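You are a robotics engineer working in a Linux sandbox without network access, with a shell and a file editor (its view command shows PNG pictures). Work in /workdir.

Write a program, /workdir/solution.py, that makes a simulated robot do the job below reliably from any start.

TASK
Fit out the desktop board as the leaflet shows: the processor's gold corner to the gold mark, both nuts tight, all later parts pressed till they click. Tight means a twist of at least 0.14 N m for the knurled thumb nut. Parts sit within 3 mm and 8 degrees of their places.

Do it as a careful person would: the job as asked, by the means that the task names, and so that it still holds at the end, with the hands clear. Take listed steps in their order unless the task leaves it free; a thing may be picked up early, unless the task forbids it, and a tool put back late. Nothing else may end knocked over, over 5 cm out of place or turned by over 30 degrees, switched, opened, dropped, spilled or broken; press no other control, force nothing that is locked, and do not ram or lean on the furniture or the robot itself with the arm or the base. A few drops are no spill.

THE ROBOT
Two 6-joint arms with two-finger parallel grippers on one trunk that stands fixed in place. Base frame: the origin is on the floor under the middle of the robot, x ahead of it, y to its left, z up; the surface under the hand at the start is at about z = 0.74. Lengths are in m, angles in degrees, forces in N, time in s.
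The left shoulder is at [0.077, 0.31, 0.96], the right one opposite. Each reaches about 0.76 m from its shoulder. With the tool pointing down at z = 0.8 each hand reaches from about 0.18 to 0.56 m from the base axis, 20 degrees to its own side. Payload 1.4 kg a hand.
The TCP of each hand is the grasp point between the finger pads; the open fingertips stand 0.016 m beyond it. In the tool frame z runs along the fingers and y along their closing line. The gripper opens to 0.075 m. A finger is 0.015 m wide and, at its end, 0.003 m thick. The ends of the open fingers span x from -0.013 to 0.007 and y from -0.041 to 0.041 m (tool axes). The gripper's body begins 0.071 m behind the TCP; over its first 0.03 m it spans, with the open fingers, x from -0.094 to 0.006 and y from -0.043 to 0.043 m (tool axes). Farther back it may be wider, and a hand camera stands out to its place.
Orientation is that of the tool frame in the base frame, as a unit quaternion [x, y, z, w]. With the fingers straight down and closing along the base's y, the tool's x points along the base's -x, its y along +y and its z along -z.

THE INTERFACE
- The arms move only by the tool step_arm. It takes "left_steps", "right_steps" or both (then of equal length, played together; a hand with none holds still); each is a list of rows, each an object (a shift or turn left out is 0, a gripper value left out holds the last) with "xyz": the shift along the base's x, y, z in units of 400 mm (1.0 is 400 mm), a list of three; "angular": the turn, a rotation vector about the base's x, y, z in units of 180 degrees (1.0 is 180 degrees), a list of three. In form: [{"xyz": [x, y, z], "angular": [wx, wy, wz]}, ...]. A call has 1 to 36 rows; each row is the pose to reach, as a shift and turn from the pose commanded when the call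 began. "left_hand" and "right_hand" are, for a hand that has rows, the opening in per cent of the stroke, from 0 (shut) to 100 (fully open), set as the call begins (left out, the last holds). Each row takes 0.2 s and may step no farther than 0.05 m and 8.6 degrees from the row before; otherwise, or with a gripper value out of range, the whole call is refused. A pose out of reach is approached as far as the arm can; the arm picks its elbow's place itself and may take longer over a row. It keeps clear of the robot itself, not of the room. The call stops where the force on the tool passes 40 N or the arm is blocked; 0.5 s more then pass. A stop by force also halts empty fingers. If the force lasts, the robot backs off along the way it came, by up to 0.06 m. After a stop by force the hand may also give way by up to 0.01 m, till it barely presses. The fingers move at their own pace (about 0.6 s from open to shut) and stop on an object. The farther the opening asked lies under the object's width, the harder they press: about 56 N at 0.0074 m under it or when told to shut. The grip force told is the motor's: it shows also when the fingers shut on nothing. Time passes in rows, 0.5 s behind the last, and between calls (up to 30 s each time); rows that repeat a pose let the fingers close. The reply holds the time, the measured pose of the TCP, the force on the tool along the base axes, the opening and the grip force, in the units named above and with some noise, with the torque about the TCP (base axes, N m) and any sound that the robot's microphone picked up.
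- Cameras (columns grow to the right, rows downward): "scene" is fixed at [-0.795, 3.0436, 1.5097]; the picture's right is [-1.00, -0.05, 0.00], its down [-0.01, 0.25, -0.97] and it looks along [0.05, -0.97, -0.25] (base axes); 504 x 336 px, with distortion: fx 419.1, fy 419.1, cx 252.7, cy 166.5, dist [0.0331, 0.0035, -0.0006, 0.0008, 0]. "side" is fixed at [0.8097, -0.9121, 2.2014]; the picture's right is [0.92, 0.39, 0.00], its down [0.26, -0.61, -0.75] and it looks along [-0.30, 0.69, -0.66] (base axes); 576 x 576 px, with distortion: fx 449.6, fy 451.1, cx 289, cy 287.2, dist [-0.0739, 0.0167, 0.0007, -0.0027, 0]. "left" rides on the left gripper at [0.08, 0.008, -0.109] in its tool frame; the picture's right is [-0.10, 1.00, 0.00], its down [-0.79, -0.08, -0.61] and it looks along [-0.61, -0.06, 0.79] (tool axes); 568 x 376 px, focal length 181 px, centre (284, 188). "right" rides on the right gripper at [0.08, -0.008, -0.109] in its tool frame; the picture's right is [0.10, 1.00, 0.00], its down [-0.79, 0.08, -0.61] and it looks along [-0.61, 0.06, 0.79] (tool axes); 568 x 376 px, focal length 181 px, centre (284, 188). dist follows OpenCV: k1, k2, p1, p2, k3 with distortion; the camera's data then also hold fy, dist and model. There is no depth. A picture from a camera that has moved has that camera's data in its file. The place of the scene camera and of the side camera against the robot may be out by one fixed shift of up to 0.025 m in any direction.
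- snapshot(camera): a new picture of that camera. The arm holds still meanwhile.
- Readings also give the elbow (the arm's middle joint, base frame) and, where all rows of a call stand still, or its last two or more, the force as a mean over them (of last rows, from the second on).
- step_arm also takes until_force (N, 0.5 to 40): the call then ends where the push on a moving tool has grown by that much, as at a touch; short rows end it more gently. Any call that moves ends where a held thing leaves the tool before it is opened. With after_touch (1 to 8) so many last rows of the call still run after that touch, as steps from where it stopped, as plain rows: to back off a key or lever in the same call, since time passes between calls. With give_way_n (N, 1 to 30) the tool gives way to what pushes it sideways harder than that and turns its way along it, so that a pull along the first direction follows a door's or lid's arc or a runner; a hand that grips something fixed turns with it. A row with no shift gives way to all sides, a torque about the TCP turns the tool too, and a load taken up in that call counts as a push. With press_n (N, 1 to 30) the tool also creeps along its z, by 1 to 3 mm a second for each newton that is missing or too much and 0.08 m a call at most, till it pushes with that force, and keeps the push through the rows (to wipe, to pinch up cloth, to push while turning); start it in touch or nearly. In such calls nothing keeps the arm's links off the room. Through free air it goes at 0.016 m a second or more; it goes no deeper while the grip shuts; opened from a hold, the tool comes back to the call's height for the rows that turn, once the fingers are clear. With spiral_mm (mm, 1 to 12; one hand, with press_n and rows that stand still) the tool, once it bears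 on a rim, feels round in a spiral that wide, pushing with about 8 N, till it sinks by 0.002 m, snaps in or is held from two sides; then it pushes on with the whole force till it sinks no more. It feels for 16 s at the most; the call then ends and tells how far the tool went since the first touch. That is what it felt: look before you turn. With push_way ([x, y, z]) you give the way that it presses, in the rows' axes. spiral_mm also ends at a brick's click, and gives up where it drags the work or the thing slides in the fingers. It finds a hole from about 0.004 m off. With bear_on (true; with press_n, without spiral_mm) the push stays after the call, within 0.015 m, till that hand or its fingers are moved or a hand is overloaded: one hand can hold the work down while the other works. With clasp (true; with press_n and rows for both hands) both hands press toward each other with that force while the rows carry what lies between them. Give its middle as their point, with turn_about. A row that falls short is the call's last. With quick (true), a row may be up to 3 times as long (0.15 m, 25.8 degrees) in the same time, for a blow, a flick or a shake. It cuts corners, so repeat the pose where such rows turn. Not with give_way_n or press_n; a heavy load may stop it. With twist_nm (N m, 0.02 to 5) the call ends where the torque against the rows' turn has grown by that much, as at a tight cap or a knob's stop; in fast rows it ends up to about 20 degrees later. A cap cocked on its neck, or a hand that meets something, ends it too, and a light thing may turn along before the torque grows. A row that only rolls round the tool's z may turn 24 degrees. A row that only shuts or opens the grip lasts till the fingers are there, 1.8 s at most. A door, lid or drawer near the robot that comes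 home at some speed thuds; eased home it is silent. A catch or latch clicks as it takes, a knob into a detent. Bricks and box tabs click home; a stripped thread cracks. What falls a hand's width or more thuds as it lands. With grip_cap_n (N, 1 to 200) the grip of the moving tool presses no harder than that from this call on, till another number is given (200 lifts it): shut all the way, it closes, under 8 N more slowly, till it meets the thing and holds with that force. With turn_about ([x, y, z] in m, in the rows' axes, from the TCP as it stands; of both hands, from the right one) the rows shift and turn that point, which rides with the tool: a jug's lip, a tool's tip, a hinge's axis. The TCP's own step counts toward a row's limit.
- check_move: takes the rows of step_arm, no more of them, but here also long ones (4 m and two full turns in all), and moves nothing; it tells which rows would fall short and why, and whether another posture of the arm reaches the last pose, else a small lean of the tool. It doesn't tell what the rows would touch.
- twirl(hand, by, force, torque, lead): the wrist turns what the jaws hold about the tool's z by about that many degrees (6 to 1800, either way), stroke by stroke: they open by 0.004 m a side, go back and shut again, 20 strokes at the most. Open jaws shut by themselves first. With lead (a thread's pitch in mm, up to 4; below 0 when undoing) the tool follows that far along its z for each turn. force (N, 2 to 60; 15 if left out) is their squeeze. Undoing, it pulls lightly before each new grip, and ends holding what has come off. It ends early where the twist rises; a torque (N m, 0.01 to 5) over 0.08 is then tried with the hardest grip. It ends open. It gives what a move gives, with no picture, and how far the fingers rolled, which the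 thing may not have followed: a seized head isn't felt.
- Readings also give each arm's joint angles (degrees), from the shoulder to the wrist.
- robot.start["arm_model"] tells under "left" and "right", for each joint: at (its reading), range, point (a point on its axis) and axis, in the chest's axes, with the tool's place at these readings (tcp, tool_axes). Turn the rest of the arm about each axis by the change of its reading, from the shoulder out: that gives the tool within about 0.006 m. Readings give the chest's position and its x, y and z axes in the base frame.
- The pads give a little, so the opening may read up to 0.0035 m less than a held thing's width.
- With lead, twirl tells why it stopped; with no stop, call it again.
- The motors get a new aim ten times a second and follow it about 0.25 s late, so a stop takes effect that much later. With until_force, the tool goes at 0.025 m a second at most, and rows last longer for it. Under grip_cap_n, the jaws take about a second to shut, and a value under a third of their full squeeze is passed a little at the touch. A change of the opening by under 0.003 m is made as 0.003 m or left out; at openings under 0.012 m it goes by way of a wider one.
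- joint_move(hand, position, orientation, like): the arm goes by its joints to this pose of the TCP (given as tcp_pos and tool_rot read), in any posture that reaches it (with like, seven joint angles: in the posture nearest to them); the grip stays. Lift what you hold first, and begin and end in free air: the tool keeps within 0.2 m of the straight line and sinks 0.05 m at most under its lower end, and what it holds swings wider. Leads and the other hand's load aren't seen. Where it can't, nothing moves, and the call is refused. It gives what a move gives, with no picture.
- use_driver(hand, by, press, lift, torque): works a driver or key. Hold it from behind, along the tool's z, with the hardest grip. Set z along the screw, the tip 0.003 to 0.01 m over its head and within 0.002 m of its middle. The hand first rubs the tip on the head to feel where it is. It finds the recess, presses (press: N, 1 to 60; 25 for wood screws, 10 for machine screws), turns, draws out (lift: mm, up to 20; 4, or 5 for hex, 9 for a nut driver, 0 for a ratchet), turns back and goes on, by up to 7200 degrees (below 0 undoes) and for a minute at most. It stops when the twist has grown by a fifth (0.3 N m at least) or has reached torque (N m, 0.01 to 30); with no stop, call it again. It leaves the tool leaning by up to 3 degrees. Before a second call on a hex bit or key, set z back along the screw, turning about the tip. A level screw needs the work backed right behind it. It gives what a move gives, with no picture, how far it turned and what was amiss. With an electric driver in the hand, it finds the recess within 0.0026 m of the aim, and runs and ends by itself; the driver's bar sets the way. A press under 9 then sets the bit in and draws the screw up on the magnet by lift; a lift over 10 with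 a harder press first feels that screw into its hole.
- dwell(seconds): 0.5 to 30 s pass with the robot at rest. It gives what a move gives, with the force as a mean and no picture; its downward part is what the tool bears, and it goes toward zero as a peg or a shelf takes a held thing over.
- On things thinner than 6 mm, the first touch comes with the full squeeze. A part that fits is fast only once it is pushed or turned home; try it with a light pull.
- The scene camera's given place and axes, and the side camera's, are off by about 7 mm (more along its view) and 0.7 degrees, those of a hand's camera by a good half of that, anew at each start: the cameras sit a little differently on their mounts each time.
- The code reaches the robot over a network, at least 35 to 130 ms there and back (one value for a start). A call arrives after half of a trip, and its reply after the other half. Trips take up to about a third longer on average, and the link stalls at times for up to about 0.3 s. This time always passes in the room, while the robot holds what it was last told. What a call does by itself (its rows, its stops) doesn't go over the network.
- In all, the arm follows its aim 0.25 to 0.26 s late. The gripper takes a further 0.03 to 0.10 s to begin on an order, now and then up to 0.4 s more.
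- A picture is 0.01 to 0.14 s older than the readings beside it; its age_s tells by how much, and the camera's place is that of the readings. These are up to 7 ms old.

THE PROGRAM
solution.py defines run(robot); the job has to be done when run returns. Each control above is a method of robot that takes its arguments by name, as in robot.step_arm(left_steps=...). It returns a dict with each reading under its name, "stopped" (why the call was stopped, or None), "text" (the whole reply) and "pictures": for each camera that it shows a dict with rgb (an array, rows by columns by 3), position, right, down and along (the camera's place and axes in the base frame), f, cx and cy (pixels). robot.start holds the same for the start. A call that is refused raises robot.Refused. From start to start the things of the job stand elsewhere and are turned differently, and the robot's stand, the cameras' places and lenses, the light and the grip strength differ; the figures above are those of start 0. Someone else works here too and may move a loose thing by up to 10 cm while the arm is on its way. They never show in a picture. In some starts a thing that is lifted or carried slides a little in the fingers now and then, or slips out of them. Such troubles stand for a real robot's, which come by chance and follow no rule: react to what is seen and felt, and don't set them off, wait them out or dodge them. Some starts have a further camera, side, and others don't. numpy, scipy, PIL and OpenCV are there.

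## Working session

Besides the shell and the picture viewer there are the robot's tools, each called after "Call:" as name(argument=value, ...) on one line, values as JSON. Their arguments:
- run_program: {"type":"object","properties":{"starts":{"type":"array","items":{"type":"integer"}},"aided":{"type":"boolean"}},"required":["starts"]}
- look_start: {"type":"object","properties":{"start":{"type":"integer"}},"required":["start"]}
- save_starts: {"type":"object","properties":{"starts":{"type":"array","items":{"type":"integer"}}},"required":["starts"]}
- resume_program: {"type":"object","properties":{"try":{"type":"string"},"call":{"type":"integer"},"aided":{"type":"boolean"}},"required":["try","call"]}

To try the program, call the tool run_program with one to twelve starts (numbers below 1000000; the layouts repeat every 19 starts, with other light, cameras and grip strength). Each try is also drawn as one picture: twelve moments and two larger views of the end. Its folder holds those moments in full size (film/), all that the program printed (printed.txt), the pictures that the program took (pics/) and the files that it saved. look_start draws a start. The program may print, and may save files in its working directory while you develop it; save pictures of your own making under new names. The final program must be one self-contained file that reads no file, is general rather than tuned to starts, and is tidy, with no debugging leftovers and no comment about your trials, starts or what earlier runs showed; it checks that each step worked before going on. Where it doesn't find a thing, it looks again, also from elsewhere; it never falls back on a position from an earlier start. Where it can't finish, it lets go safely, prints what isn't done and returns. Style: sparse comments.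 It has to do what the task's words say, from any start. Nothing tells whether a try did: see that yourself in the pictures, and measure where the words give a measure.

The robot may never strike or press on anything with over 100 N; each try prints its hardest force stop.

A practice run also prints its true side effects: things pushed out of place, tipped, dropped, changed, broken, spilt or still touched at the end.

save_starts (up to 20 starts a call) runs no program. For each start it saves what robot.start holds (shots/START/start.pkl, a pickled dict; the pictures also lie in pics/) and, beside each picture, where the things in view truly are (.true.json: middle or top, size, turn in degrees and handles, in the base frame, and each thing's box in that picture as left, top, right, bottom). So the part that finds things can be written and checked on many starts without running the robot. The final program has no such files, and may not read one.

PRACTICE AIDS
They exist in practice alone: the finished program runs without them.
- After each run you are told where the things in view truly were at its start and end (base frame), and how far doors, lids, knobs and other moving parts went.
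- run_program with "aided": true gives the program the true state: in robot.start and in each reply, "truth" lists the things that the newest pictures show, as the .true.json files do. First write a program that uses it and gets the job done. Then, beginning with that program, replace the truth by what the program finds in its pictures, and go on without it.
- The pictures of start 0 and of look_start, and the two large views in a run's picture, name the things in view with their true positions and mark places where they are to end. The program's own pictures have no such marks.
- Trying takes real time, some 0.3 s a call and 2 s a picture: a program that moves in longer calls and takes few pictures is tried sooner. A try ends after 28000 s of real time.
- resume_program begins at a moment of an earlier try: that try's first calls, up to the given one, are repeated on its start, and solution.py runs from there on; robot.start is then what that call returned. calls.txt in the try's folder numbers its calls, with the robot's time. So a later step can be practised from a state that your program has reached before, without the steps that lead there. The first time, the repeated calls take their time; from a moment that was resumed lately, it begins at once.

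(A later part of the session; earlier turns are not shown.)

```bash
cd /workdir && cat src/o_pick.py
```

```text
# ---------------------------------------------------------------- taking hold

EASY_REACH, DRAG_FORCE, HIDDEN = 0.63, 6, 0.15
TIP = np.array([-0.75, 0, 15.5]) * MM


def beyond_reach(point):
    return min(norm((point - shoulder(side))[:2]) for side in SIDE) - EASY_REACH


def squared(G, planned):
    """A measured grasp as the closing fingers leave it: centred between them and square to them."""
    miss = planned @ inv(G)
    slip, turned = ANCHOR - apply(miss, ANCHOR), -rotvec(miss[:3, :3])[1]
    return pose(ry(turned), ANCHOR + slip * (1, 0, 1)) @ shifted(planned, -ANCHOR)


class Beside:
    """The room beside a hand that holds a part in the air."""

    def __init__(self, terrain, hand):
        self.terrain, self.hand, self.from_tool, self.from_part = terrain, hand, inv(hand.tool), inv(hand.load)

    def clearance(self, poses, balls):
        points, model = apply(poses, balls[:, :3]), self.hand.part.model
        beyond = abs(apply(self.from_part, points) - model.middle) - (model.high - model.low) / 2
        gaps = np.min([*hand_distance(apply(self.from_tool, points), self.hand.opening), norm(np.maximum(beyond, 0))], 0)
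        return np.minimum((gaps - balls[:, 3]).min(1), self.terrain.clearance(poses, balls))

    def way_out(self, T, opening):
        """How far open fingers have to draw back to be clear."""
        depths = np.arange(0.008, 0.06, 0.002)
        swept = np.vstack([opened(FINGER_BALLS, opening * share) for share in (0, 0.5, 1)])
        clear = self.clearance(T @ pose(p=-np.outer(depths, Z)), swept) > 0.005
        return depths[clear.argmax() if clear.any() else -1]


class Handler(Lookout):
    """Picks parts up, passes them from hand to hand and lays them down."""

    library = {}

    def grasps(self, kind):
        if kind not in self.library:
            self.library = {kind: grasps_of(kind)}
        return self.library[kind]

    def planner(self, part):
        return Planner(self.cal, self.scene, part, self.grasps(part.kind))

    def widest(self, T, grasp, terrain, least):
        """The widest opening for a grasp that leaves the fingers room."""
        slacks = np.linspace(min(least, grasp.play[0]), grasp.play[0], 6)
        room = terrain.clearance(shifted(T, 0.004 * Z), opened(FINGER_BALLS, grasp.width[0] + slacks))
        return min(grasp.width[0] + slacks[np.argmax(np.minimum(np.minimum(room, 0.006), slacks / 2) + 0.01 * slacks)], 0.075)

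    def approach(self, hand, part, grasp, room, way, depth, doubts, around, safe, slack=0):
        """Brings the open fingers round a part from depth away. Tells whether they got there."""
        prior, short = part.T, 0
        weights = np.array([1, min(0.005 / max(hand.opening - grasp.width[0], 0.001), 1), 1])
        for tries in range(6):
            view = self.look(hand)
            uncover(view, part.middle)
            fit = seek(part.sight, prior, *[doubt + 2 * self.unsteadiness(view, prior) for doubt in doubts], [view], lambda v: v.hand + around)
            note('again', '%.2f/%.2f/%.1f' % (fit.look, fit.share, fit.seen) + '!' * fit.surprise, difference(fit.T, prior), err(part, fit.T), 1e3 * np.sqrt(np.diag(self.unsteadiness(view, prior))[:3]), view=view, show=[(part.model, fit.T)])
            if fit.surprise and (not fit.sure or fit.share < 0.58 and part.kind.apart(fit.T, prior)[0] > 0.009):
                fit = fit.near
            part.T = fit.T
            if part.kind.apart(part.T, prior)[0] > 0.012 or not safe(fit):
                return False
            T = part.T @ inv(grasp.G[0])
            hand.run_in(T, room, way, depth)
            miss = apply(inv(T) @ hand.tool, ANCHOR) - ANCHOR
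            note('arrive', miss)
            if norm(miss * weights) < 0.0015 + 0.0003 * tries + slack:
                return True
            miss = T[:3, :3] @ miss
            short += miss @ way < -0.003
            if short == 2 and way[2] == -1 and norm(miss[:2]) < 0.003 < miss[2] < 0.009:
                prior = shifted(prior, 0.7 * miss[2] * Z)
            hand.glide(shifted(T, -way * (depth + 0.008)), 0.012)
            if short > 3:
                break
        return False

    def close(self, hand, part, grasp, T, bounds):
        """Shuts the fingers on the part at the pose T. Tells whether they hold it at its width."""
        held = hand.shut()
        note('shut', hand.opening, grasp.width, hand.reply[hand.side + '_finger_force'])
        if not held or not bounds[0] < hand.opening - grasp.width[0] < bounds[1]:
            return False
        hand.part, part.state, part.misses = part, 'held', 0
        hand.prior = squared(inv(hand.tool) @ T, grasp.G[0])
        hand.grasp = Grasps(hand.prior[None].copy(), grasp.width, grasp.cost, grasp.play)
        return True

    def descend(self, hand, part, grasp, opening, depth, slack=0):
        """Comes down on a lying part from depth above. Tells whether the fingers got there."""
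        terrain = self.scene.terrain()
        self.go(hand, shifted(part.T @ inv(grasp.G[0]), (depth + 0.012) * Z), terrain, opening)
        home, tried = part.state == 'home', part.misses or part.drags
        doubts = [lying_doubt(part, part.T, *doubt) for doubt in ((2, 0.8, 0.7, 1.5), (6, 1, 2, 2 if home else 8))]
        safe = lambda fit: fit.sure or fit.seen < HIDDEN or (fit.look > 0.35 if home else tried and fit.look + fit.share / 2 > 0.35)
        return self.approach(hand, part, grasp, terrain, -Z, depth, doubts, self.scene.around([part]), safe, slack)

    def lift(self, hand, part, entry, grasp, around, over=0.0008):
        """Comes down on a part as entry says, and lifts it in a grasp. Tells the hand if it then holds the part."""
        kind, terrain, T = part.kind, self.scene.terrain(), part.T @ inv(entry.G[0])
        opening, depth = self.widest(T, entry, around, PICKING), np.arange(0.008, 0.07, 0.004)
        depth = depth[np.argmax(terrain.clearance(shifted(T, np.outer(depth, Z)), hand_balls(opening + 0.004)) - 0.007 > -depth / 15)]
        depth = max(depth, apply(part.T, kind.hull)[:, 2].max() - apply(T, FINGER_BALLS[:, :3])[:, 2].min() + 0.003)
        note('pick', kind.name, hand.side, T, entry.width[0], opening, depth)
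        if not self.descend(hand, part, entry, opening, depth):
            return None
        for rise in (0, 0.004):
            if rise:
                hand.glide(shifted(hand.tool, rise * Z))
            held = self.close(hand, part, grasp, part.T @ inv(entry.G[0]) @ grasp.G[0], (-0.0048 - over, over + 0.04 * grasp.width[0]))
            on_foam = part.sight is not kind and grasp.width[0] + 0.003 < hand.opening < 0.012
            if not held:
                hand.grip(opening)
            if not on_foam:
                break
        hand.glide(shifted(hand.tool, (depth + 0.012) * Z))
        return hand if held else None

    def pick(self, part, planner):
        """Takes the part from where it lies. Tells the hand that holds it, if one does."""
        grasps, kind, loose = planner.grasps, part.kind, planner.loose
        sunk = min(planner.terrain.height(part.middle), TABLE_Z + 0.005) - apply(part.T, kind.model.corners)[:, 2].min()
        poses = shifted(part.T, np.clip(sunk, 0, 0.0015 * (part.state == 'loose')) * Z) @ kind.twins[:1 if kind.turns else None]
        standing = kind.name == 'video card' and part.state == 'home'
        ways = [grasps] + [grasps.leaning(angle * DEG) for angle in (12, 20, 28) if standing]
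        foam = 10 * (1 + 2 * part.misses) * (grasps.width > 0.01) * (part.sight is not kind)
        rate = lambda side, choice: rate_picks(self.cal, side, choice, poses, planner.terrain, loose)
        rated = {side: np.array([rate(side, way).min(0) + way.cost + foam for way in ways]) for side in SIDE}
        step = planner.best({side: (grasps, rated[side].min(0), planner.ends[side] - grasps.cost) for side in SIDE})
        note('plan', step.cost, step.taker is not None, step.rest is not None)
        far = beyond_reach(part.middle)
        if far > 0.02 and step.cost > min(ends.min() for ends in planner.ends.values()) + 9 and self.drag(part, planner, step.cost - 7):
            return None
        if step.side is None:
            if not self.move_aside(part, planner.terrain) and (far > 0.02 or not self.drag(part, planner)):
                raise Stuck('the %s lies out of reach' % kind.name)
            return None
        k = np.argmin(abs(grasps.G - step.grasp.G).sum((1, 2)))
        way = ways[rated[step.side][:, k].argmin()]
        part.T = poses[rate(step.side, way[[k]]).argmin()]
        hand = self.lift(self.hands[step.side], part, way[[k]], step.grasp, planner.terrain, 0.0008 if way is grasps else 0.006)
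        if hand is None:
            grasps.shun(step.grasp.G[0])
            part.misses += 1
        return hand

    def touches(self, part, way, R, tips):
        """Poses of the shut fingers for drawing a part along a way, with their costs: hooked over its far edge, or on its top."""
        middle, outline = part.middle, apply(part.T, part.kind.hull)
        own, floor, across = Terrain([(Model(part.kind.body), part.T)], 0), outline[:, 2].min(), np.cross(way, Z)
        steps = np.arange(-0.02, 0.08, 0.001)
        heights = own.height(middle - np.outer(steps, way) + np.outer((-0.006, 0, 0.006), across)[:, None])
        ends = np.where(heights > floor + 0.002, steps, 0).max(1)
        top = heights[:, steps > ends.max() - 0.01].max()
        level, fingers = max(top - 0.007, floor + 0.001), FINGER_BALLS[:, :3] @ R.transpose(0, 2, 1) - tips[:, None]
        behind = ends.max() + 0.003 + np.where(fingers[..., 2] < top + 0.002 - level, fingers @ way, 0).max(1)
        askew = 250 * np.ptp(ends) + 3 * abs(R[:, :, 2] @ across) + 2 * abs(R[:, :, 0] @ way)
        yield pose(R, middle * (1, 1, 0) + level * Z - np.outer(behind, way) - tips), askew, top - level + 0.008
        for step, height in zip(steps[:41:5], heights.min(0)[:41:5]):
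            if height > outline[:, 2].max() - 0.005 and part.kind.name != 'long heat sink':
                foot = ((outline[outline[:, 2] < floor + 0.0015] - middle) @ way).max() + step
                tipping = 5 * lack(foot, 0.008 + 0.7 * (height - floor)) + 30 * abs(step)
                yield pose(R, middle * (1, 1, 0) - step * way + (height + 0.002) * Z - tips), 9 + tipping + np.zeros(len(R)), 0

    def slides(self, part, planner, home):
        """Free shifts of a part on the table, each with roughly the cost of going on from where it ends."""
        middle, outline, found = part.middle, apply(part.T, part.kind.hull), []
        inward = rz(np.arctan2(*(middle - home)[1::-1]) + np.arange(90, 271, 15) * DEG) @ X
        for way in [*inward, self.scene.board[:3, 1] * np.sign((home - middle)[1])]:
            shifts = np.outer(np.arange(0.005, 0.111, 0.005), way)
            rubbing = planner.terrain.height(outline + np.vstack([0 * way, shifts])[:, None], 3) > outline[:, 2].min() + 0.003
            free = rubbing[1:].sum(1) <= 1.25 * rubbing[0].sum()
            aside = abs(apply(inv(self.scene.board), outline + shifts[:, None])[..., 1] - self.scene.mat[:, 1].mean()).max(1)
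            shifts = shifts[np.cumprod(free & (aside <= max(aside[0], np.ptp(self.scene.mat[:, 1]) / 2 - 0.005))) > 0][:1:-4]
            if len(shifts):
                cost = planner.prospects(shifted(part.T, shifts)) + 60 * np.maximum(norm((middle + shifts - home)[:, :2]) - EASY_REACH + 0.03, 0)
                found.append((cost.min(), shifts[np.argmin(cost + 8 * norm(shifts))]))
        return found

    def draggings(self, hand, part, planner, most):
        """The ways to draw a part to a better place, each as its cost, the hand, the touch, the shift and the depth of the hook."""
        middle, home = part.middle, shoulder(hand.side)
        yaw, tilt, roll = np.random.default_rng(0).uniform((-65, 15, -110), (65, 75, 110), (9000, 3)).T * DEG
        R = pointing(np.arctan2(*(middle - home)[1::-1]) + yaw, tilt, roll)
        R = R[self.cal.reach(hand.side, pose(R, middle - R @ TIP + 0.02 * (home - middle)))[1] > 0][:2000]
        tips = FINGER_BALLS[(R[:, 2] @ FINGER_BALLS[:, :3].T).argmin(1), :3]
        R, tips = R[tips[:, 2] > 0.014], (R @ tips[..., None])[tips[:, 2] > 0.014, :, 0]
        now = planner.prospects(part.T[None])[0] + 60 * max(norm((middle - home)[:2]) - EASY_REACH + 0.03, 0)
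        for after, shift in self.slides(part, planner, home) if len(R) else ():
            way = shift / norm(shift)
            for tools, cost, depth in self.touches(part, way, R, tips) if after < min(most, now - 0.6) else ():
                for out in (0.008, 0.016):
                    cost = cost + 4 * (self.cal.reach(hand.side, shifted(tools, out * (middle - home) * (1, 1, 0) / EASY_REACH))[1] < 0)
                for place, tried, hooked in part.drags:
                    cost = cost + (hooked == bool(depth)) * (1.5 + 7 * (norm(place - middle) < 0.008 and (tried @ way > 0.6 or not hooked)))
                touches = Grasps(inv(tools) @ part.T, np.zeros(len(R)), cost + after, np.zeros(len(R)))
                for share in (0, 1, 0.5):
                    T = shifted(part.T, share * shift + 0.001 * Z)[None]
                    touches.cost = touches.cost + rate_holds(self.cal, hand.side, touches, T, planner.terrain, 0, planner.loose, 1)[0] / 2
                    touches = touches[np.argsort(touches.cost)[:np.isfinite(touches.cost).sum()][:200]]
                    if not len(touches):
                        break
                else:
                    yield touches.cost[0], hand, touches[[0]], shift + 0.01 * way * bool(depth), depth

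    def drag(self, part, planner, most=np.inf):
        """Draws a part with the shut fingertips to where the rest costs less than most. Tells whether there was a way to try it."""
        found = [way for hand in self.hands.values() for way in self.draggings(hand, part, planner, most)]
        if not found:
            return False
        _, hand, touch, shift, depth = min(found, key=lambda f: f[0])
        note('drag', hand.side, _, part.T @ inv(touch.G[0]), shift, depth)
        part.drags.append((part.middle, shift / norm(shift), bool(depth)))
        if self.descend(hand, part, touch, 0, max(depth, 0.008), 0.002):
            point = apply(hand.tool, TIP)
            force = 2 * (point[2] < TABLE_Z + 0.008) if depth else DRAG_FORCE
            if force:
                hand.push(point, (force / 2, hand.sink(0.003, point)))
            path = hand.line(hand.tool, shifted(hand.tool, shift), 0.005)
            hand.drive(hand.ahead(path) + np.array([hand.bearing(force, point, q) - hand.aim_for(q) for q in path[1:]]))
            note('dragged', apply(hand.tool, TIP) - point, hand.force)
            went = apply(hand.tool, TIP) - point
            part.T = shifted(part.T, went * (1, 1, 0) * (0.85 if went[2] > -0.012 else 0.3))
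            part.lose(part.middle)
            hand.relax(apply(hand.tool, TIP))
            hand.glide(shifted(hand.tool, 0.012 * Z - 0.004 * shift / norm(shift)))
        hand.glide(shifted(hand.tool, 0.025 * Z))
        return True

    def move_aside(self, part, terrain):
        """Takes a part that lies awkwardly in whatever way it can be had, and lays it down elsewhere. Tells whether it could try."""
        found, middle, corners = [], part.middle, np.vstack([apply(part.T, solid.corners) for solid in part.kind.body])
        yaw, tilt, roll, rise = [g.ravel() for g in np.meshgrid(
            np.arange(-63, 64, 7) * DEG, np.arange(0, 59, 2) * DEG, np.arange(-90, 91, 15) * DEG, np.arange(0, 9, 1.5) * MM)]
        for hand in self.hands.values():
            R = pointing(np.arctan2(*(middle - shoulder(hand.side))[1::-1]) + yaw, tilt, roll)
            width = np.ptp(R[:, :, 1] @ corners.T, axis=1)
            G = inv(pose(R, middle + np.outer(rise - 0.001, Z) - R @ ANCHOR)) @ part.T
            holds = Grasps(G, width, 300 * rise + 60 * width + 6 * abs(R[:, 2, 1]), np.minimum(0.075 - width, 0.016))[width < WIDEST]
            cost = rate_stations(self.cal, hand.side, holds, part.T[None], terrain, PICKING)[0] + holds.cost if len(holds) else []
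            found += [(cost[k], hand, holds[[k]]) for k in varied(np.array(cost), 10)[:1]]
        if found:
            _, hand, hold = min(found, key=lambda f: f[0])
            if self.lift(hand, part, hold, hold, terrain, 0.012):
                self.lay_down(hand)
        return bool(found)

    def hand_over(self, giver, step, terrain):
        """Passes the part to the other hand. Tells whether that has taken it."""
        taker, part, scene = giver.other, giver.part, self.scene
        self.go(giver, step.meeting, terrain)
        own = self.in_hand(giver, [giver.look()], scene.around())
        part.T, width, unknown = giver.load, step.taker.width[0], own.covariance * 2
        T, expected = part.T @ inv(step.taker.G[0]), part.T
        opening, room = width + min(HANDING, step.taker.play[0]), Beside(terrain, giver)
        depth = room.way_out(T, opening)
        note('hand over', giver.side, giver.tool, T, width, depth, hands_apart(giver.grasp, step.taker))
        doubt = unknown + about(part.T, part.middle, spread(1.8, 1.2))

        def safe(fit):
            slip = unknown @ np.linalg.solve(doubt, difference(part.T, expected))
            giver.grasp.G[0] = giver.prior = inv(giver.tool) @ moved(expected, slip)
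            return (fit.sure or own.sure) and hands_apart(giver.grasp, step.taker)[0] > 0.0008

        if hands_apart(giver.grasp, step.taker)[0] < 0.0008:
            return False
        try:
            taker.travel(T @ pose(p=-max(STAND_OFF, depth + 0.015) * Z), terrain, opening)
        except Stuck:
            note('no way to meet')
            return False
        taken = (self.approach(taker, part, step.taker, room, T[:3, 2], depth, (doubt, 6 * doubt), scene.around(), safe)
                 and self.close(taker, part, step.taker, part.T, (-0.003, 0.0015) if part.kind.turns else (-0.0016, 0)))
        keeper, leaver = (taker, giver) if taken else (giver, taker)
        leaver.part = None
        leaver.grip(giver.grasp.width[0] + min(HANDING, giver.grasp.play[0]) if taken else opening)
        depth = Beside(terrain, keeper).way_out(leaver.tool, leaver.opening)
        leaver.glide(leaver.tool @ pose(p=-max(STAND_OFF, depth + 0.015) * Z))
        leaver.park(terrain)
        return taken

    def release(self, hand, T, terrain, state):
        part, hand.part, hand.droop = hand.part, None, np.zeros(6)
        hand.grip(self.widest(hand.tool, hand.grasp, terrain, LETTING_GO))
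        part.T, part.state, part.trust = T, state, 1
        depth = apply(T, part.kind.hull)[:, 2].max() - apply(hand.tool, FINGER_BALLS[:, :3])[:, 2].min()
        hand.glide(shifted(hand.tool, (depth + 0.02) * Z))

    def set_down(self, hand, T, terrain):
        self.go(hand, shifted(T, 0.012 * Z) @ inv(hand.grasp.G[0]), terrain)
        hand.run_in(shifted(T, 0.007 * Z) @ inv(hand.grasp.G[0]), terrain)
        hand.sink(hand.load[2, 3] - T[2, 3] + 0.001, T[:3, 3])
        note('lay down', T, hand.load)
        part = hand.part
        part.layings += 1
        self.release(hand, shifted(T, (hand.load[:3, 3] - T[:3, 3]) * (1, 1, 0)), terrain, 'loose')
        part.T = self.scene.settle(part.kind, part.T)

    def lay_down(self, hand):
        """Puts the held part on a free place of the mat or the rack: on a rest if it can, else as low as the fingers allow."""
        kind, planner, yaws = hand.part.kind, self.planner(hand.part), np.arange(12)[:, None] * 30 * DEG
        spots = planner.spots(0.025)
        spots = spots[norm((spots - shoulder(hand.side))[:, :2]) < EASY_REACH - 0.03]
        steady, tilted, others = [
            np.vstack([kind.lying(rest, yaws, spots, tilt).reshape(-1, 4, 4) for rest in rests for tilt in tilts]) for rests, tilts in (
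                (kind.steady, [np.eye(3)]), (kind.steady, [turn(k, a * DEG) for k in (0, 1) for a in (-14, 14)]), (RESTS, [np.eye(3)]))]
        upright = np.vstack([pose(pointing(yaw, 15 * DEG), spots) for yaw in yaws[:, 0]]) @ hand.grasp.G[0]
        outline = np.vstack([kind.hull, apply(inv(hand.grasp.G[0]), opened(FINGER_BALLS, hand.opening)[:, :3])])
        upright[:, 2, 3] = np.tile(spots[:, 2], 12) - (outline @ upright[0, 2, :3]).min()
        for poses in map(planner.free, (steady, tilted, others, upright)):
            outline = apply(poses, kind.hull[::3])
            poses = poses[outline[..., 0].min(1) - np.ptp(outline[..., 2], axis=1) > 0.295]
            poses = poses[np.argsort(norm(poses[:, :2, 3] - (0.39, 0.12 * SIDE[hand.side])))[:4000]]
            cost = rate_holds(self.cal, hand.side, hand.grasp, shifted(poses, 0.002 * Z), planner.terrain, LETTING_GO, planner.loose)[:, 0]
            chosen = varied(cost, 120) if len(cost) else []
            if len(chosen):
                chosen = chosen[np.argsort(cost[chosen] + planner.prospects(poses[chosen]))[:20]]
                best = chosen[np.argmin(cost[chosen] + planner.roughly(planner.prospects, poses[chosen]))]
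                return self.set_down(hand, poses[best], planner.terrain)
        raise Stuck('there is no place to lay the %s down' % kind.name)
```

```bash
cd /workdir && cat src/l_plan.py src/k_grasp.py
```

```text
# ---------------------------------------------------------------- planning

PICKING, HANDING, LETTING_GO = 0.008, 0.012, 0.005
STAND_OFF, HAND_OVER, PINCH = 0.05, 2.5, 0.0015
LAYING = {'clock cell': 14, 'drive heat sink': 7, 'stick drive': 4, 'long heat sink': 4}


def meeting_poses(side):
    """Poses of the giving hand in the air between the two arms."""
    draw = np.random.default_rng(0).uniform
    q = draw((-58, 0, -45, -70, -70, -110), (-20, 60, 50, 75, 70, 110), (120000, 6)) * DEG * (SIDE[side], 1, 1, 1, 1, 1)
    T = fk(side, q)
    return T[(abs(T[:, :3, 3] - (0.39, 0, 0.93)) < (0.08, 0.1, 0.08)).all(1) & (T[:, 2, 2] < 0.35)][:5000]


MEETINGS = {side: meeting_poses(side) for side in SIDE}


def in_view(kind, load, eyes, hands, terrain=None):
    """For each camera's place, the share of a part that it sees past some hands, given as pose and opening."""
    marks, normals = apply(load, kind.skin.points[::7]), kind.skin.normals[::7] @ load[:3, :3].T
    back = eyes[:, None] - marks
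    ray = marks[:, None] + back[:, :, None] * np.geomspace(0.02, 0.8, 14)[:, None]
    free = np.all([np.minimum(*hand_distance(apply(inv(tool), ray), opening)).min(2) > 0 for tool, opening in hands], 0)
    if terrain is not None:
        free &= (ray[..., 2] > terrain.height(ray)).all(2)
    facing = np.maximum((back * normals).sum(2) / norm(back) / norm(normals), 0)
    return (facing * free).mean(1) / np.maximum(facing.mean(1), np.sqrt(0.25 * facing.mean(1)))


def rate_holds(cal, side, grasps, poses, terrain, slack, loose=None, slant=0.55):
    """The cost of holding the part at each pose in each grasp.

    In a seat the fingertips need room both ways: opened, and squeezed into the part's outline."""
    cost = np.full((len(poses), len(grasps)), np.inf, np.float32)
    upward = np.float32(poses[:, 2, :3]) @ np.float32(grasps.G[:, 1:3, :3]).transpose(1, 2, 0)
    pairs = np.argwhere((upward[1] < 0.05) & (abs(upward[0]) < slant))
    for at, held in [batch.T for batch in np.array_split(pairs, 1 + len(pairs) // 6000)]:
        tools, width = poses[at] @ inv(grasps.G[held]), grasps.width[held]
        room = cal.reach(side, tools)[1]
        ok = np.flatnonzero(room > 0.5 * DEG)
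        gaps = [width[ok] + slack] + [np.maximum(width[ok] - 0.003, 0)] * (slack == LETTING_GO)
        tips = np.min([terrain.clearance(shifted(tools[ok], 0.0012 * Z), opened(FINGER_BALLS[:40], gap)) for gap in gaps], 0)
        ok, tips = ok[tips >= 0], tips[tips >= 0]
        fingers = opened(FINGER_BALLS, width[ok] + slack)
        near = terrain.clearance(shifted(tools[ok], 0.003 * Z), fingers)
        far = np.minimum(terrain.clearance(tools[ok], BODY_BALLS), terrain.clearance(tools[ok], opened(SLIDER_BALLS, width[ok] + slack)))
        total = 2 * lack(room[ok], 9 * DEG) + 2 * lack(near, 0.006) + 2 * lack(far, 0.016) + 0.6 * (1 + tools[ok, 2, 2])
        total += 6 * lack(room[ok], 3.5 * DEG)
        if slack == LETTING_GO:
            eye = (tools[ok] @ cal.mount(side))[:, 2, 3] - poses[at[ok], 2, 3]
            total += 3 * lack(tips, 0.0038) + 3 * lack(near, 0.004) + 3 * lack(eye, 0.09)
        if loose is not None:
            total += 8 * lack(np.minimum(loose.clearance(tools[ok], fingers), loose.clearance(tools[ok], BODY_BALLS) - 0.006), 0.013)
        cost[at[ok], held[ok]] = np.where((near > -0.0007) & (far > 0.003), total, np.inf)
    return cost


def rate_stations(*arguments, extra=0):
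    """For each grasp the cost of holding the part at the best of some poses, and which pose that is."""
    cost = rate_holds(*arguments) + np.reshape(extra, (-1, 1))
    return cost.min(0), cost.argmin(0)


def rate_picks(cal, side, grasps, poses, terrain, loose):
    """Like rate_holds, for taking a part up. The bracket of a card that lies flat gives no hold."""
    pinches = (grasps.width < PINCH) & (poses[:, 2, 2:3] < 0.9)
    return np.where(pinches, np.inf, rate_holds(cal, side, grasps, poses, terrain, PICKING, loose))


def rate_seats(cal, side, grasps, seats, terrain, extra=0):
    lean, short = norm(seats[:, 2, :2] - seats[0, 2, :2]), norm(seats[:, :3, 3] - seats[0, :3, 3]) > 0
    return rate_stations(cal, side, grasps, seats, terrain, LETTING_GO, extra=extra + 1.5 * short + 10 * lean)


def hands_apart(first, second):
    """The least distance between two hands that hold one part, with a discount on that of their bodies."""
    gaps = []
    for one, other in ((first, second), (second, first)):
        M = np.float32(one.G @ inv(other.G))
        balls = [opened(FINGER_BALLS[:12], other.width), opened(FINGER_BALLS[::3], other.width + HANDING),
                 opened(FINGER_BALLS[1::3], other.width + HANDING), opened(SLIDER_BALLS[::3], other.width + HANDING)]
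        width = np.float32(one.width)[:, None]
        fingers, body = hand_distance(apply(M, np.float32(np.concatenate(balls, 1)[..., :3])), width, HANDING)
        bodies = np.minimum(*hand_distance(apply(M, np.float32(BODY_BALLS[::2, :3])), width, HANDING)) - BODY_BALLS[::2, 3]
        gaps += [fingers.min(1), body.min(1) / 2.5, bodies.min(1) / 2.5]
    return np.min(gaps, 0)


def rate_pairs(first, second, least):
    facing = (first.G[:, 2, :3] * second.G[:, 2, :3]).sum(1)
    cost, ok = np.full(len(facing), np.inf), np.flatnonzero(facing < 0.55)
    if len(ok):
        gap = hands_apart(first[ok], second[ok])
        cost[ok] = np.where(gap > least, HAND_OVER + 6 * lack(gap, 0.007) + 12 * lack(gap, 0.004) + 2 * np.maximum(facing[ok], 0), np.inf)
    return cost


def varied(cost, most):
    """Some of the cheaper choices, not all alike."""
    noisy = cost - 0.7 * np.random.default_rng(0).gumbel(size=len(cost))
    chosen = np.union1d(np.argsort(noisy)[:most], np.argsort(cost)[:most // 10])
    return chosen[np.isfinite(cost[chosen])]


class Step:
    """A grasp of one arm and what comes next: the seat, a meeting at which the other arm takes over, or a rest on the mat."""

    def __init__(self, side, grasp, cost, meeting=None, taker=None, rest=None):
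        self.side, self.grasp, self.cost, self.meeting, self.taker, self.rest = side, grasp, cost, meeting, taker, rest


class Planner:
    """Finds the grasps by which a part gets to its seat: one, or more with hand-overs in the air or a rest on the mat."""

    def __init__(self, cal, scene, part, grasps):
        self.cal, self.scene, self.part, self.kind, self.grasps = cal, scene, part, part.kind, grasps
        self.seats, self.terrain, self.loose = scene.board @ part.seat @ part.kind.seatings, scene.terrain([part]), scene.loose(part)
        self.ends = {side: rate_seats(cal, side, grasps, self.seats, self.terrain)[0] + grasps.cost for side in SIDE}
        self.relays, self.rests, self.effort = {}, None, 1

    def spots(self, pitch):
        """Level places on the mat and the rack."""
        scene, terrain = self.scene, self.terrain
        spots = apply(scene.board, np.array(list(itertools.product(*[np.arange(*b, pitch) for b in scene.mat.T], [0]))))
        spots[:, 2] = terrain.height(spots)
        level = terrain.height(spots, -3) < np.minimum(spots[:, 2], TABLE_Z + 0.006) + 0.001
        edge = np.min([terrain.height(spots + 0.013 * way) for way in (X, Y, -X, -Y)], 0) < spots[:, 2] - 0.001
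        rack = (spots[:, 1] > scene.board[1, 3]) & ~edge & (self.kind.name != 'thumb nut')
        return spots[level & (spots[:, 0] > 0.33) & ((spots[:, 2] < TABLE_Z + 0.002) | rack)]

    def free(self, poses):
        """Those poses at which the part lies clear of everything."""
        if len(poses) > 4000:
            return np.vstack([self.free(half) for half in np.array_split(poses, 2)])
        outline = apply(poses, self.kind.hull[::3])
        return poses[(self.terrain.height(outline, 4).max(1) < outline[..., 2].min(1) + 0.002) & (self.loose.height(outline, 7).max(1) == 0)]

    def straight(self, poses):
        """For each pose at rest, the cost of taking the part from there straight to its seat."""
        cost = np.full(len(poses), np.inf)
        for side, chosen in [(side, varied(self.ends[side], 100)) for side in SIDE]:
            picks = rate_picks(self.cal, side, self.grasps[chosen], poses, self.terrain, self.loose)
            cost = np.minimum(cost, (picks + self.ends[side][chosen]).min(1, initial=np.inf))
        return cost + 2 * (apply(poses, self.kind.hull)[..., 2].min(-1) > TABLE_Z + 0.002)

    def prospects(self, poses):
        """Roughly the cost of going on from each pose at rest. For hand-overs it is best if both arms can take the part."""
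        grasps = self.grasps[varied(self.grasps.cost, 300)]
        picks = [(rate_picks(self.cal, side, grasps, poses, self.terrain, self.loose) + grasps.cost).min(1) for side in SIDE]
        least = min(30, *[ends.min() for ends in self.ends.values()])
        return np.minimum(self.straight(poses), least + 5 + np.minimum(picks, 20).mean(0) + np.minimum(np.min(picks, 0), 30))

    def roughly(self, rate, poses):
        """The cost of some poses, allowing for a part that comes to lie a little off."""
        cost = rate(poses)
        shaken = [rate(pose(rz(yaw * DEG) @ poses[:, :3, :3], poses[:, :3, 3] + np.array([x, y, 0]) * MM))
                  for x, y, yaw in ((5, 0, 7), (-5, 0, 7), (0, 5, -7), (0, -5, -7))]
        return (cost + np.minimum(shaken, cost + 8).sum(0)) / 5

    def resting(self):
        """Poses on the mat from which a hand can take the part straight to its seat, each with the cost of that."""
        if self.rests is None:
            spots, chance, found = self.spots(0.02), np.random.default_rng(self.part.layings), []
            spots = spots[(self.terrain.height(spots, -1) < TABLE_Z + 0.012) & (spots[:, 0] < 0.62) & (abs(spots[:, 1]) < 0.42)]
            for rest in self.kind.steady:
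                poses = self.kind.lying(rest, chance.uniform(0, 2 * np.pi, (12, len(spots))), spots).reshape(-1, 4, 4)
                poses = chance.permutation(self.free(poses))[:700 if self.kind.turns else 2000]
                poses = poses[varied(self.straight(poses), 40)]
                found.append((poses, self.roughly(self.straight, poses)))
            self.rests = [np.concatenate(a) for a in zip(*found)]
        return self.rests

    def takers(self, side, relays):
        """Grasps with the cost of all that follows them: so many more hand-overs, and the seating."""
        if not relays:
            chosen = varied(self.ends[side], 250 * self.effort)
            return self.grasps[chosen], self.ends[side][chosen]
        if (side, relays) not in self.relays:
            later, after = self.takers(OTHER[side], relays - 1)
            last = varied(after, 60) if len(after) else []
            middle = varied(self.grasps.cost, 40000 * self.effort // max(len(last), 1))
            cost = np.full(len(middle), np.inf)
            for k in last:
                pairs = rate_pairs(self.grasps[middle], later[np.full(len(middle), k)], 0.0022 / self.effort)
                cost = np.minimum(cost, pairs + after[k] + self.grasps.cost[middle] + 1)
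            chosen = varied(cost, 250)
            self.relays[side, relays] = self.grasps[middle[chosen]], cost[chosen]
        return self.relays[side, relays]

    def meeting(self, side, given, taken):
        """The cost of the best pose in the air for a hand-over, and the giver's pose there."""
        givers, across = MEETINGS[side], given.G[0] @ inv(taken.G[0])
        ready = across @ pose(p=-STAND_OFF * Z)
        eye = (ready @ self.cal.mount(OTHER[side]))[None, :3, 3]
        seen = in_view(self.kind, given.G[0], eye, [(np.eye(4), given.width[0]), (ready, taken.width[0] + HANDING)])[0]
        if seen < 0.25:
            return np.inf, None
        takers = givers @ across
        qa, qb = self.cal.reach(side, givers), self.cal.reach(OTHER[side], takers)
        back = pose(p=-STAND_OFF * Z)
        backed = self.cal.reach(OTHER[side], takers @ back)[1], self.cal.reach(side, givers @ back)[1] + 3 * DEG
        room = np.min([qa[1], qb[1], *backed, 72 * DEG - abs(qb[0][:, 0])], 0)
        cost = 2 * lack(room, 35 * DEG) + 0.3 * (2 + givers[:, 2, 2] + takers[:, 2, 2]) + abs(givers[:, 2, 3] - 0.87) * 4
        cost += 5 * lack(seen, 0.8) + 3 * lack(np.minimum(givers[:, 0, 3], takers[:, 0, 3]) - 0.28, 0.1)
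        ok = np.argsort(np.where(room > 7 * DEG, cost, np.inf))[:min(120, (room > 7 * DEG).sum())]
        links = link_balls(side, qa[0][ok]), link_balls(OTHER[side], qb[0][ok])
        gaps = [norm(links[0][:, :, None] - links[1][:, None]).min((1, 2)) - 2 * LINK_RADIUS]
        for tools, balls in ((givers[ok], links[1]), (takers[ok], links[0])):
            gaps += [np.minimum(*hand_distance(apply(inv(tools), balls), 0.075)).min(1) - LINK_RADIUS,
                     self.terrain.clearance(shifted(tools, -0.01 * Z), hand_balls(0.075)),
                     self.terrain.clearance(tools @ back @ pose(p=-0.015 * Z), BODY_BALLS)]
        ok = ok[np.min(gaps, 0) > 0.02]
        return (cost[ok[0]], givers[ok[0]]) if len(ok) else (np.inf, None)

    def best(self, starts):
        """The best first step. starts: for each arm the grasps it can begin with, their costs, and those of seating."""
        best = Step(None, None, np.inf)
        for side, (grasps, cost, seating) in starts.items():
            k = np.argmin(cost + seating)
            if cost[k] + seating[k] < best.cost:
                best = Step(side, grasps[[k]], cost[k] + seating[k])
        least, passing = min(ends.min() for ends in self.ends.values()), 4 * (self.kind.name == 'buzzer') + 1.5 * (self.kind.radius < 0.02)
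        for side, (grasps, cost, _) in starts.items():
            before = cost + LAYING.get(self.kind.name, 2.5) + 3 * self.part.layings
            if before.min() + least + 1.5 < best.cost:
                best = self.laying(side, grasps[varied(before, 150)], before[varied(before, 150)], best)
        for relays in range(1 + self.effort):
            for side, (grasps, cost, _) in starts.items():
                before = cost + passing * (1 + relays)
                if before.min() + (HAND_OVER + 1.5) * (1 + relays) < best.cost:
                    takers, after = self.takers(OTHER[side], relays)
                    chosen = varied(before, 60000 * self.effort // max(len(after), 1))
                    best = self.handing(side, grasps[chosen], before[chosen], takers, after, best)
        if best.side is None and self.effort == 1 and min(cost.min() for _, cost, _ in starts.values()) + least < np.inf:
            self.relays, self.effort = {}, 2
            return self.best(starts)
        return best

    def laying(self, side, grasps, before, best):
        poses, after = self.resting()
        total = rate_holds(self.cal, side, grasps, shifted(poses, 0.002 * Z), self.terrain, PICKING, self.loose) + after[:, None] + before
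        if total.min(initial=np.inf) >= best.cost:
            return best
        at, k = np.unravel_index(total.argmin(), total.shape)
        return Step(side, grasps[[k]], total[at, k], rest=poses[at])

    def handing(self, side, givers, before, takers, after, best):
        total = (before[:, None] + after).ravel()
        order = np.argsort(total)[:np.isfinite(total).sum()]
        for first in range(0, len(order), 2500):
            batch = order[first:first + 2500]
            if total[batch[0]] + HAND_OVER + 1 > best.cost:
                break
            i, j = np.divmod(batch, len(after))
            cost = total[batch] + rate_pairs(givers[i], takers[j], 0.0022 / self.effort)
            for k in varied(cost, 10):
                if cost[k] + 0.6 < best.cost:
                    extra, meeting = self.meeting(side, givers[i[[k]]], takers[j[[k]]])
                    if cost[k] + extra < best.cost:
                        best = Step(side, givers[i[[k]]], cost[k] + extra, meeting, takers[j[[k]]])
        return best


# ---------------------------------------------------------------- ways to hold a part

ANCHOR = np.array([-1, 0, 12]) * MM
WIDEST = 0.0695


def lack(value, enough):
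    return np.maximum(1 - value / enough, 0) ** 2


def finger_face():
    """Points of a finger's inner face as x, setback and z. The pad's come first, then a guard around it."""
    pad = [(x, 0, z) for z in np.arange(13.6, -9, -2) for x in np.arange(4.5, -8, -2.4)]
    guard = [(x, 1.3, z) for z in np.arange(17, -13, -5) for x in (8, 0.88 * z - 23)] + [(x, 1.3, 17) for x in (-4, 0, 4)]
    guard += [(x, 1.3 - 0.05 * (z + 12), z) for z in np.arange(-12, -60, -9) for x in np.linspace(7, 0.88 * z - 22, 5)]
    return np.array(pad + guard) * MM, len(pad)


def anchors(low, high, narrow):
    """Places for the fingertip on a face: along its middle lines, at its corners and along its long edges."""
    insets = np.array([-1, 1.5, 4, 7, 12]) * MM
    middle, half = (low + high) / 2, (high - low) / 2
    steps = [[s * (h - inset) for inset in insets if inset < h - MM for s in (1, -1)] * (not thin)
             for h, thin in zip(half, narrow)]
    places = [(0, 0)] + [(u, 0) for u in steps[0]] + [(0, v) for v in steps[1]]
    places += [(u, v) for u in steps[0][2:8] for v in steps[1][2:8] if abs(half[0] - abs(u) - half[1] + abs(v)) < MM]
    for k in (0, 1):
        if half[k] > 0.025:
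            places += [(along, across)[::1 - 2 * k] for along in half[k] * np.array([-0.6, 0.6]) for across in steps[1 - k][2::]]
    return middle + np.array(places)


class Grasps:
    """Poses of a part in the tool frame, each with the fingers' distance, a cost, and how much farther they may open."""

    def __init__(self, G, width, cost, play):
        self.G, self.width, self.cost, self.play = G, width, cost, play

    def __getitem__(self, index):
        return Grasps(self.G[index], self.width[index], self.cost[index], self.play[index])

    def __len__(self):
        return len(self.cost)

    def shun(self, G):
        """Makes the grasps dear that are like one that failed."""
        alike = (self.G[:, :3, :3] * G[:3, :3]).sum((1, 2)) > 1 + 2 * np.cos(22 * DEG)
        self.cost = self.cost + 4 * alike * (norm(apply(self.G @ inv(G), ANCHOR) - ANCHOR) < 0.012)

    def leaning(self, angle):
        """Deep grasps on a standing card's top edge, come at aslant. The card swings square as the fingers shut."""
        at = apply(inv(self.G), ANCHOR - 0.005 * Z)
        fits = (abs(self.G[:, 1, 0]) > 0.99) & (self.G[:, 2, 2] < -0.85) & (abs(at[:, 2] - 0.057) < 0.004)
        swing = pose(ry(angle), at - at @ ry(angle).T)
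        return Grasps(self.G @ swing, self.width + 0.03 * abs(angle), np.where(fits, self.cost + 1 + abs(angle), np.inf), self.play)


def tools_on(solid, axis, skews=()):
    """Sets of the tool's poses with the fingers on both sides of a solid, each with its extra cost."""
    low, high, across = solid.corners.min(0), solid.corners.max(0), [(axis + 1) % 3, (axis + 2) % 3]
    round_about = np.argmax(abs(solid.normals[-1])) if len(solid.corners) > 16 else None
    spots = anchors(low[across], high[across], [round_about not in (None, axis, k) for k in across])
    places = np.tile((low + high) / 2, (len(spots), 1))
    places[:, across] = spots
    square = np.roll(np.eye(3), axis - 1, 0) @ ry(np.arange(0, 360, 5) * DEG)
    square = np.vstack([square, square @ rz(np.pi)])
    for about, skew in [(0, 0)] + [s[1:] for s in skews if s[0] == axis]:
        R = turn(about, skew * DEG) @ (square[square[:, 2, 2] < -0.2] if skew else square)
        yield pose(R[:, None], places - (R @ ANCHOR)[:, None]).reshape(-1, 4, 4), 1.2 * bool(skew)


def grasps_of(kind):
    found = [close_on(kind, kind.body, batch, extra) for axis in np.flatnonzero(np.ptp(kind.body[0].corners, axis=0) < WIDEST)
             for tools, extra in tools_on(kind.body[0], axis, kind.skews) for batch in np.array_split(tools, 1 + len(tools) // 2000)]
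    if kind.tab:
        found.append(close_on(kind, kind.body, *next(tools_on(kind.body[1], 2))))
        G, width, cost, _ = close_on(kind, [kind.tab], *next(tools_on(kind.tab, 1)))
        guarded = np.vstack([FINGER_BALLS + shift for shift in MM * np.array([(2, 0, 1.5, 0), (-2, 0, 1.5, 0)])])
        play, free = np.zeros(len(G)), np.arange(len(G))
        for slack in np.arange(0.004, 0.0161, 0.001):
            points = np.float32(apply(inv(G[free]), opened(guarded, width.min() + slack)[:, :3]))
            for solid in kind.body:
                if solid is not kind.tab:
                    beside = (points @ np.float32(solid.normals.T) > np.float32(solid.offsets + 0.0003)).any(-1).all(-1)
                    points, free = points[beside], free[beside]
            play[free] = slack
        found.append([a[play > 0.0045] for a in (G, width, cost + 0.5 + 2 * lack(play, 0.012), play)])
    return Grasps(*[np.concatenate(a) for a in zip(*found)])


def close_on(kind, solids, tools, extra):
    """Shuts the fingers from poses in the part's frame, and keeps the grasps that hold."""
    face, pads = finger_face()
    origins, way = np.float32(apply(tools, face * (1, 0, 1))), np.float32(tools[:, :3, 1])
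    sides = np.full((2,) + origins.shape[:2], -1, np.float32)
    for solid in solids:
        slope = (way @ np.float32(solid.normals.T) + np.float32(1e-7)).T[..., None]
        crossings = np.moveaxis(np.float32(solid.offsets) - origins @ np.float32(solid.normals.T), -1, 0) / slope
        ends = np.where(slope > 0, crossings, 1).min(0), np.where(slope < 0, -crossings, 1).min(0)
        np.maximum(sides, np.array(ends) - np.float32(face[:, 1]), out=sides, where=ends[0] + ends[1] > 0)
    stops = sides.max(2)
    touch = (sides[..., :pads] > stops[..., None] - 0.001) & (stops[..., None] > -1)
    count, width = touch.sum(2), stops.sum(0)
    spots = touch @ face[:pads] / np.maximum(count, 1)[..., None]
    slant = (norm(spots[0] - spots[1]) - 0.002) / np.maximum(width, MM)
    G = inv(shifted(tools, way * (stops[0] - stops[1])[:, None] / 2))
    depth = np.minimum(0.0146 - face[:pads, 2], np.minimum(0.009 - face[:pads, 0], face[:pads, 0] + 0.012))
    hold = np.minimum((touch * depth).max(2).min(0), 0.007)
    keep = (count.min(0) >= 4) & (hold > 0.0025) & (slant < 0.5) & (width < WIDEST)
    G, width, spots = G[keep], width[keep], spots.mean(0)[keep]
    lever = norm((apply(G, kind.model.middle) - spots) * (1, 0, 1))
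    cost = extra + 10 / count.min(0)[keep] + ((0.007 - hold[keep]) / 0.003) ** 2 + lever / 0.04 + 2 * np.maximum(slant[keep], 0)
    outline = np.vstack([kind.model.corners[::1 + len(kind.model.corners) // 60], kind.skin.points[::12]])
    keep = hand_distance(apply(G, outline), width[:, None])[1].min(1) > 0.004
    return G[keep], width[keep], cost[keep], np.minimum(0.075 - width[keep], 0.016)
```

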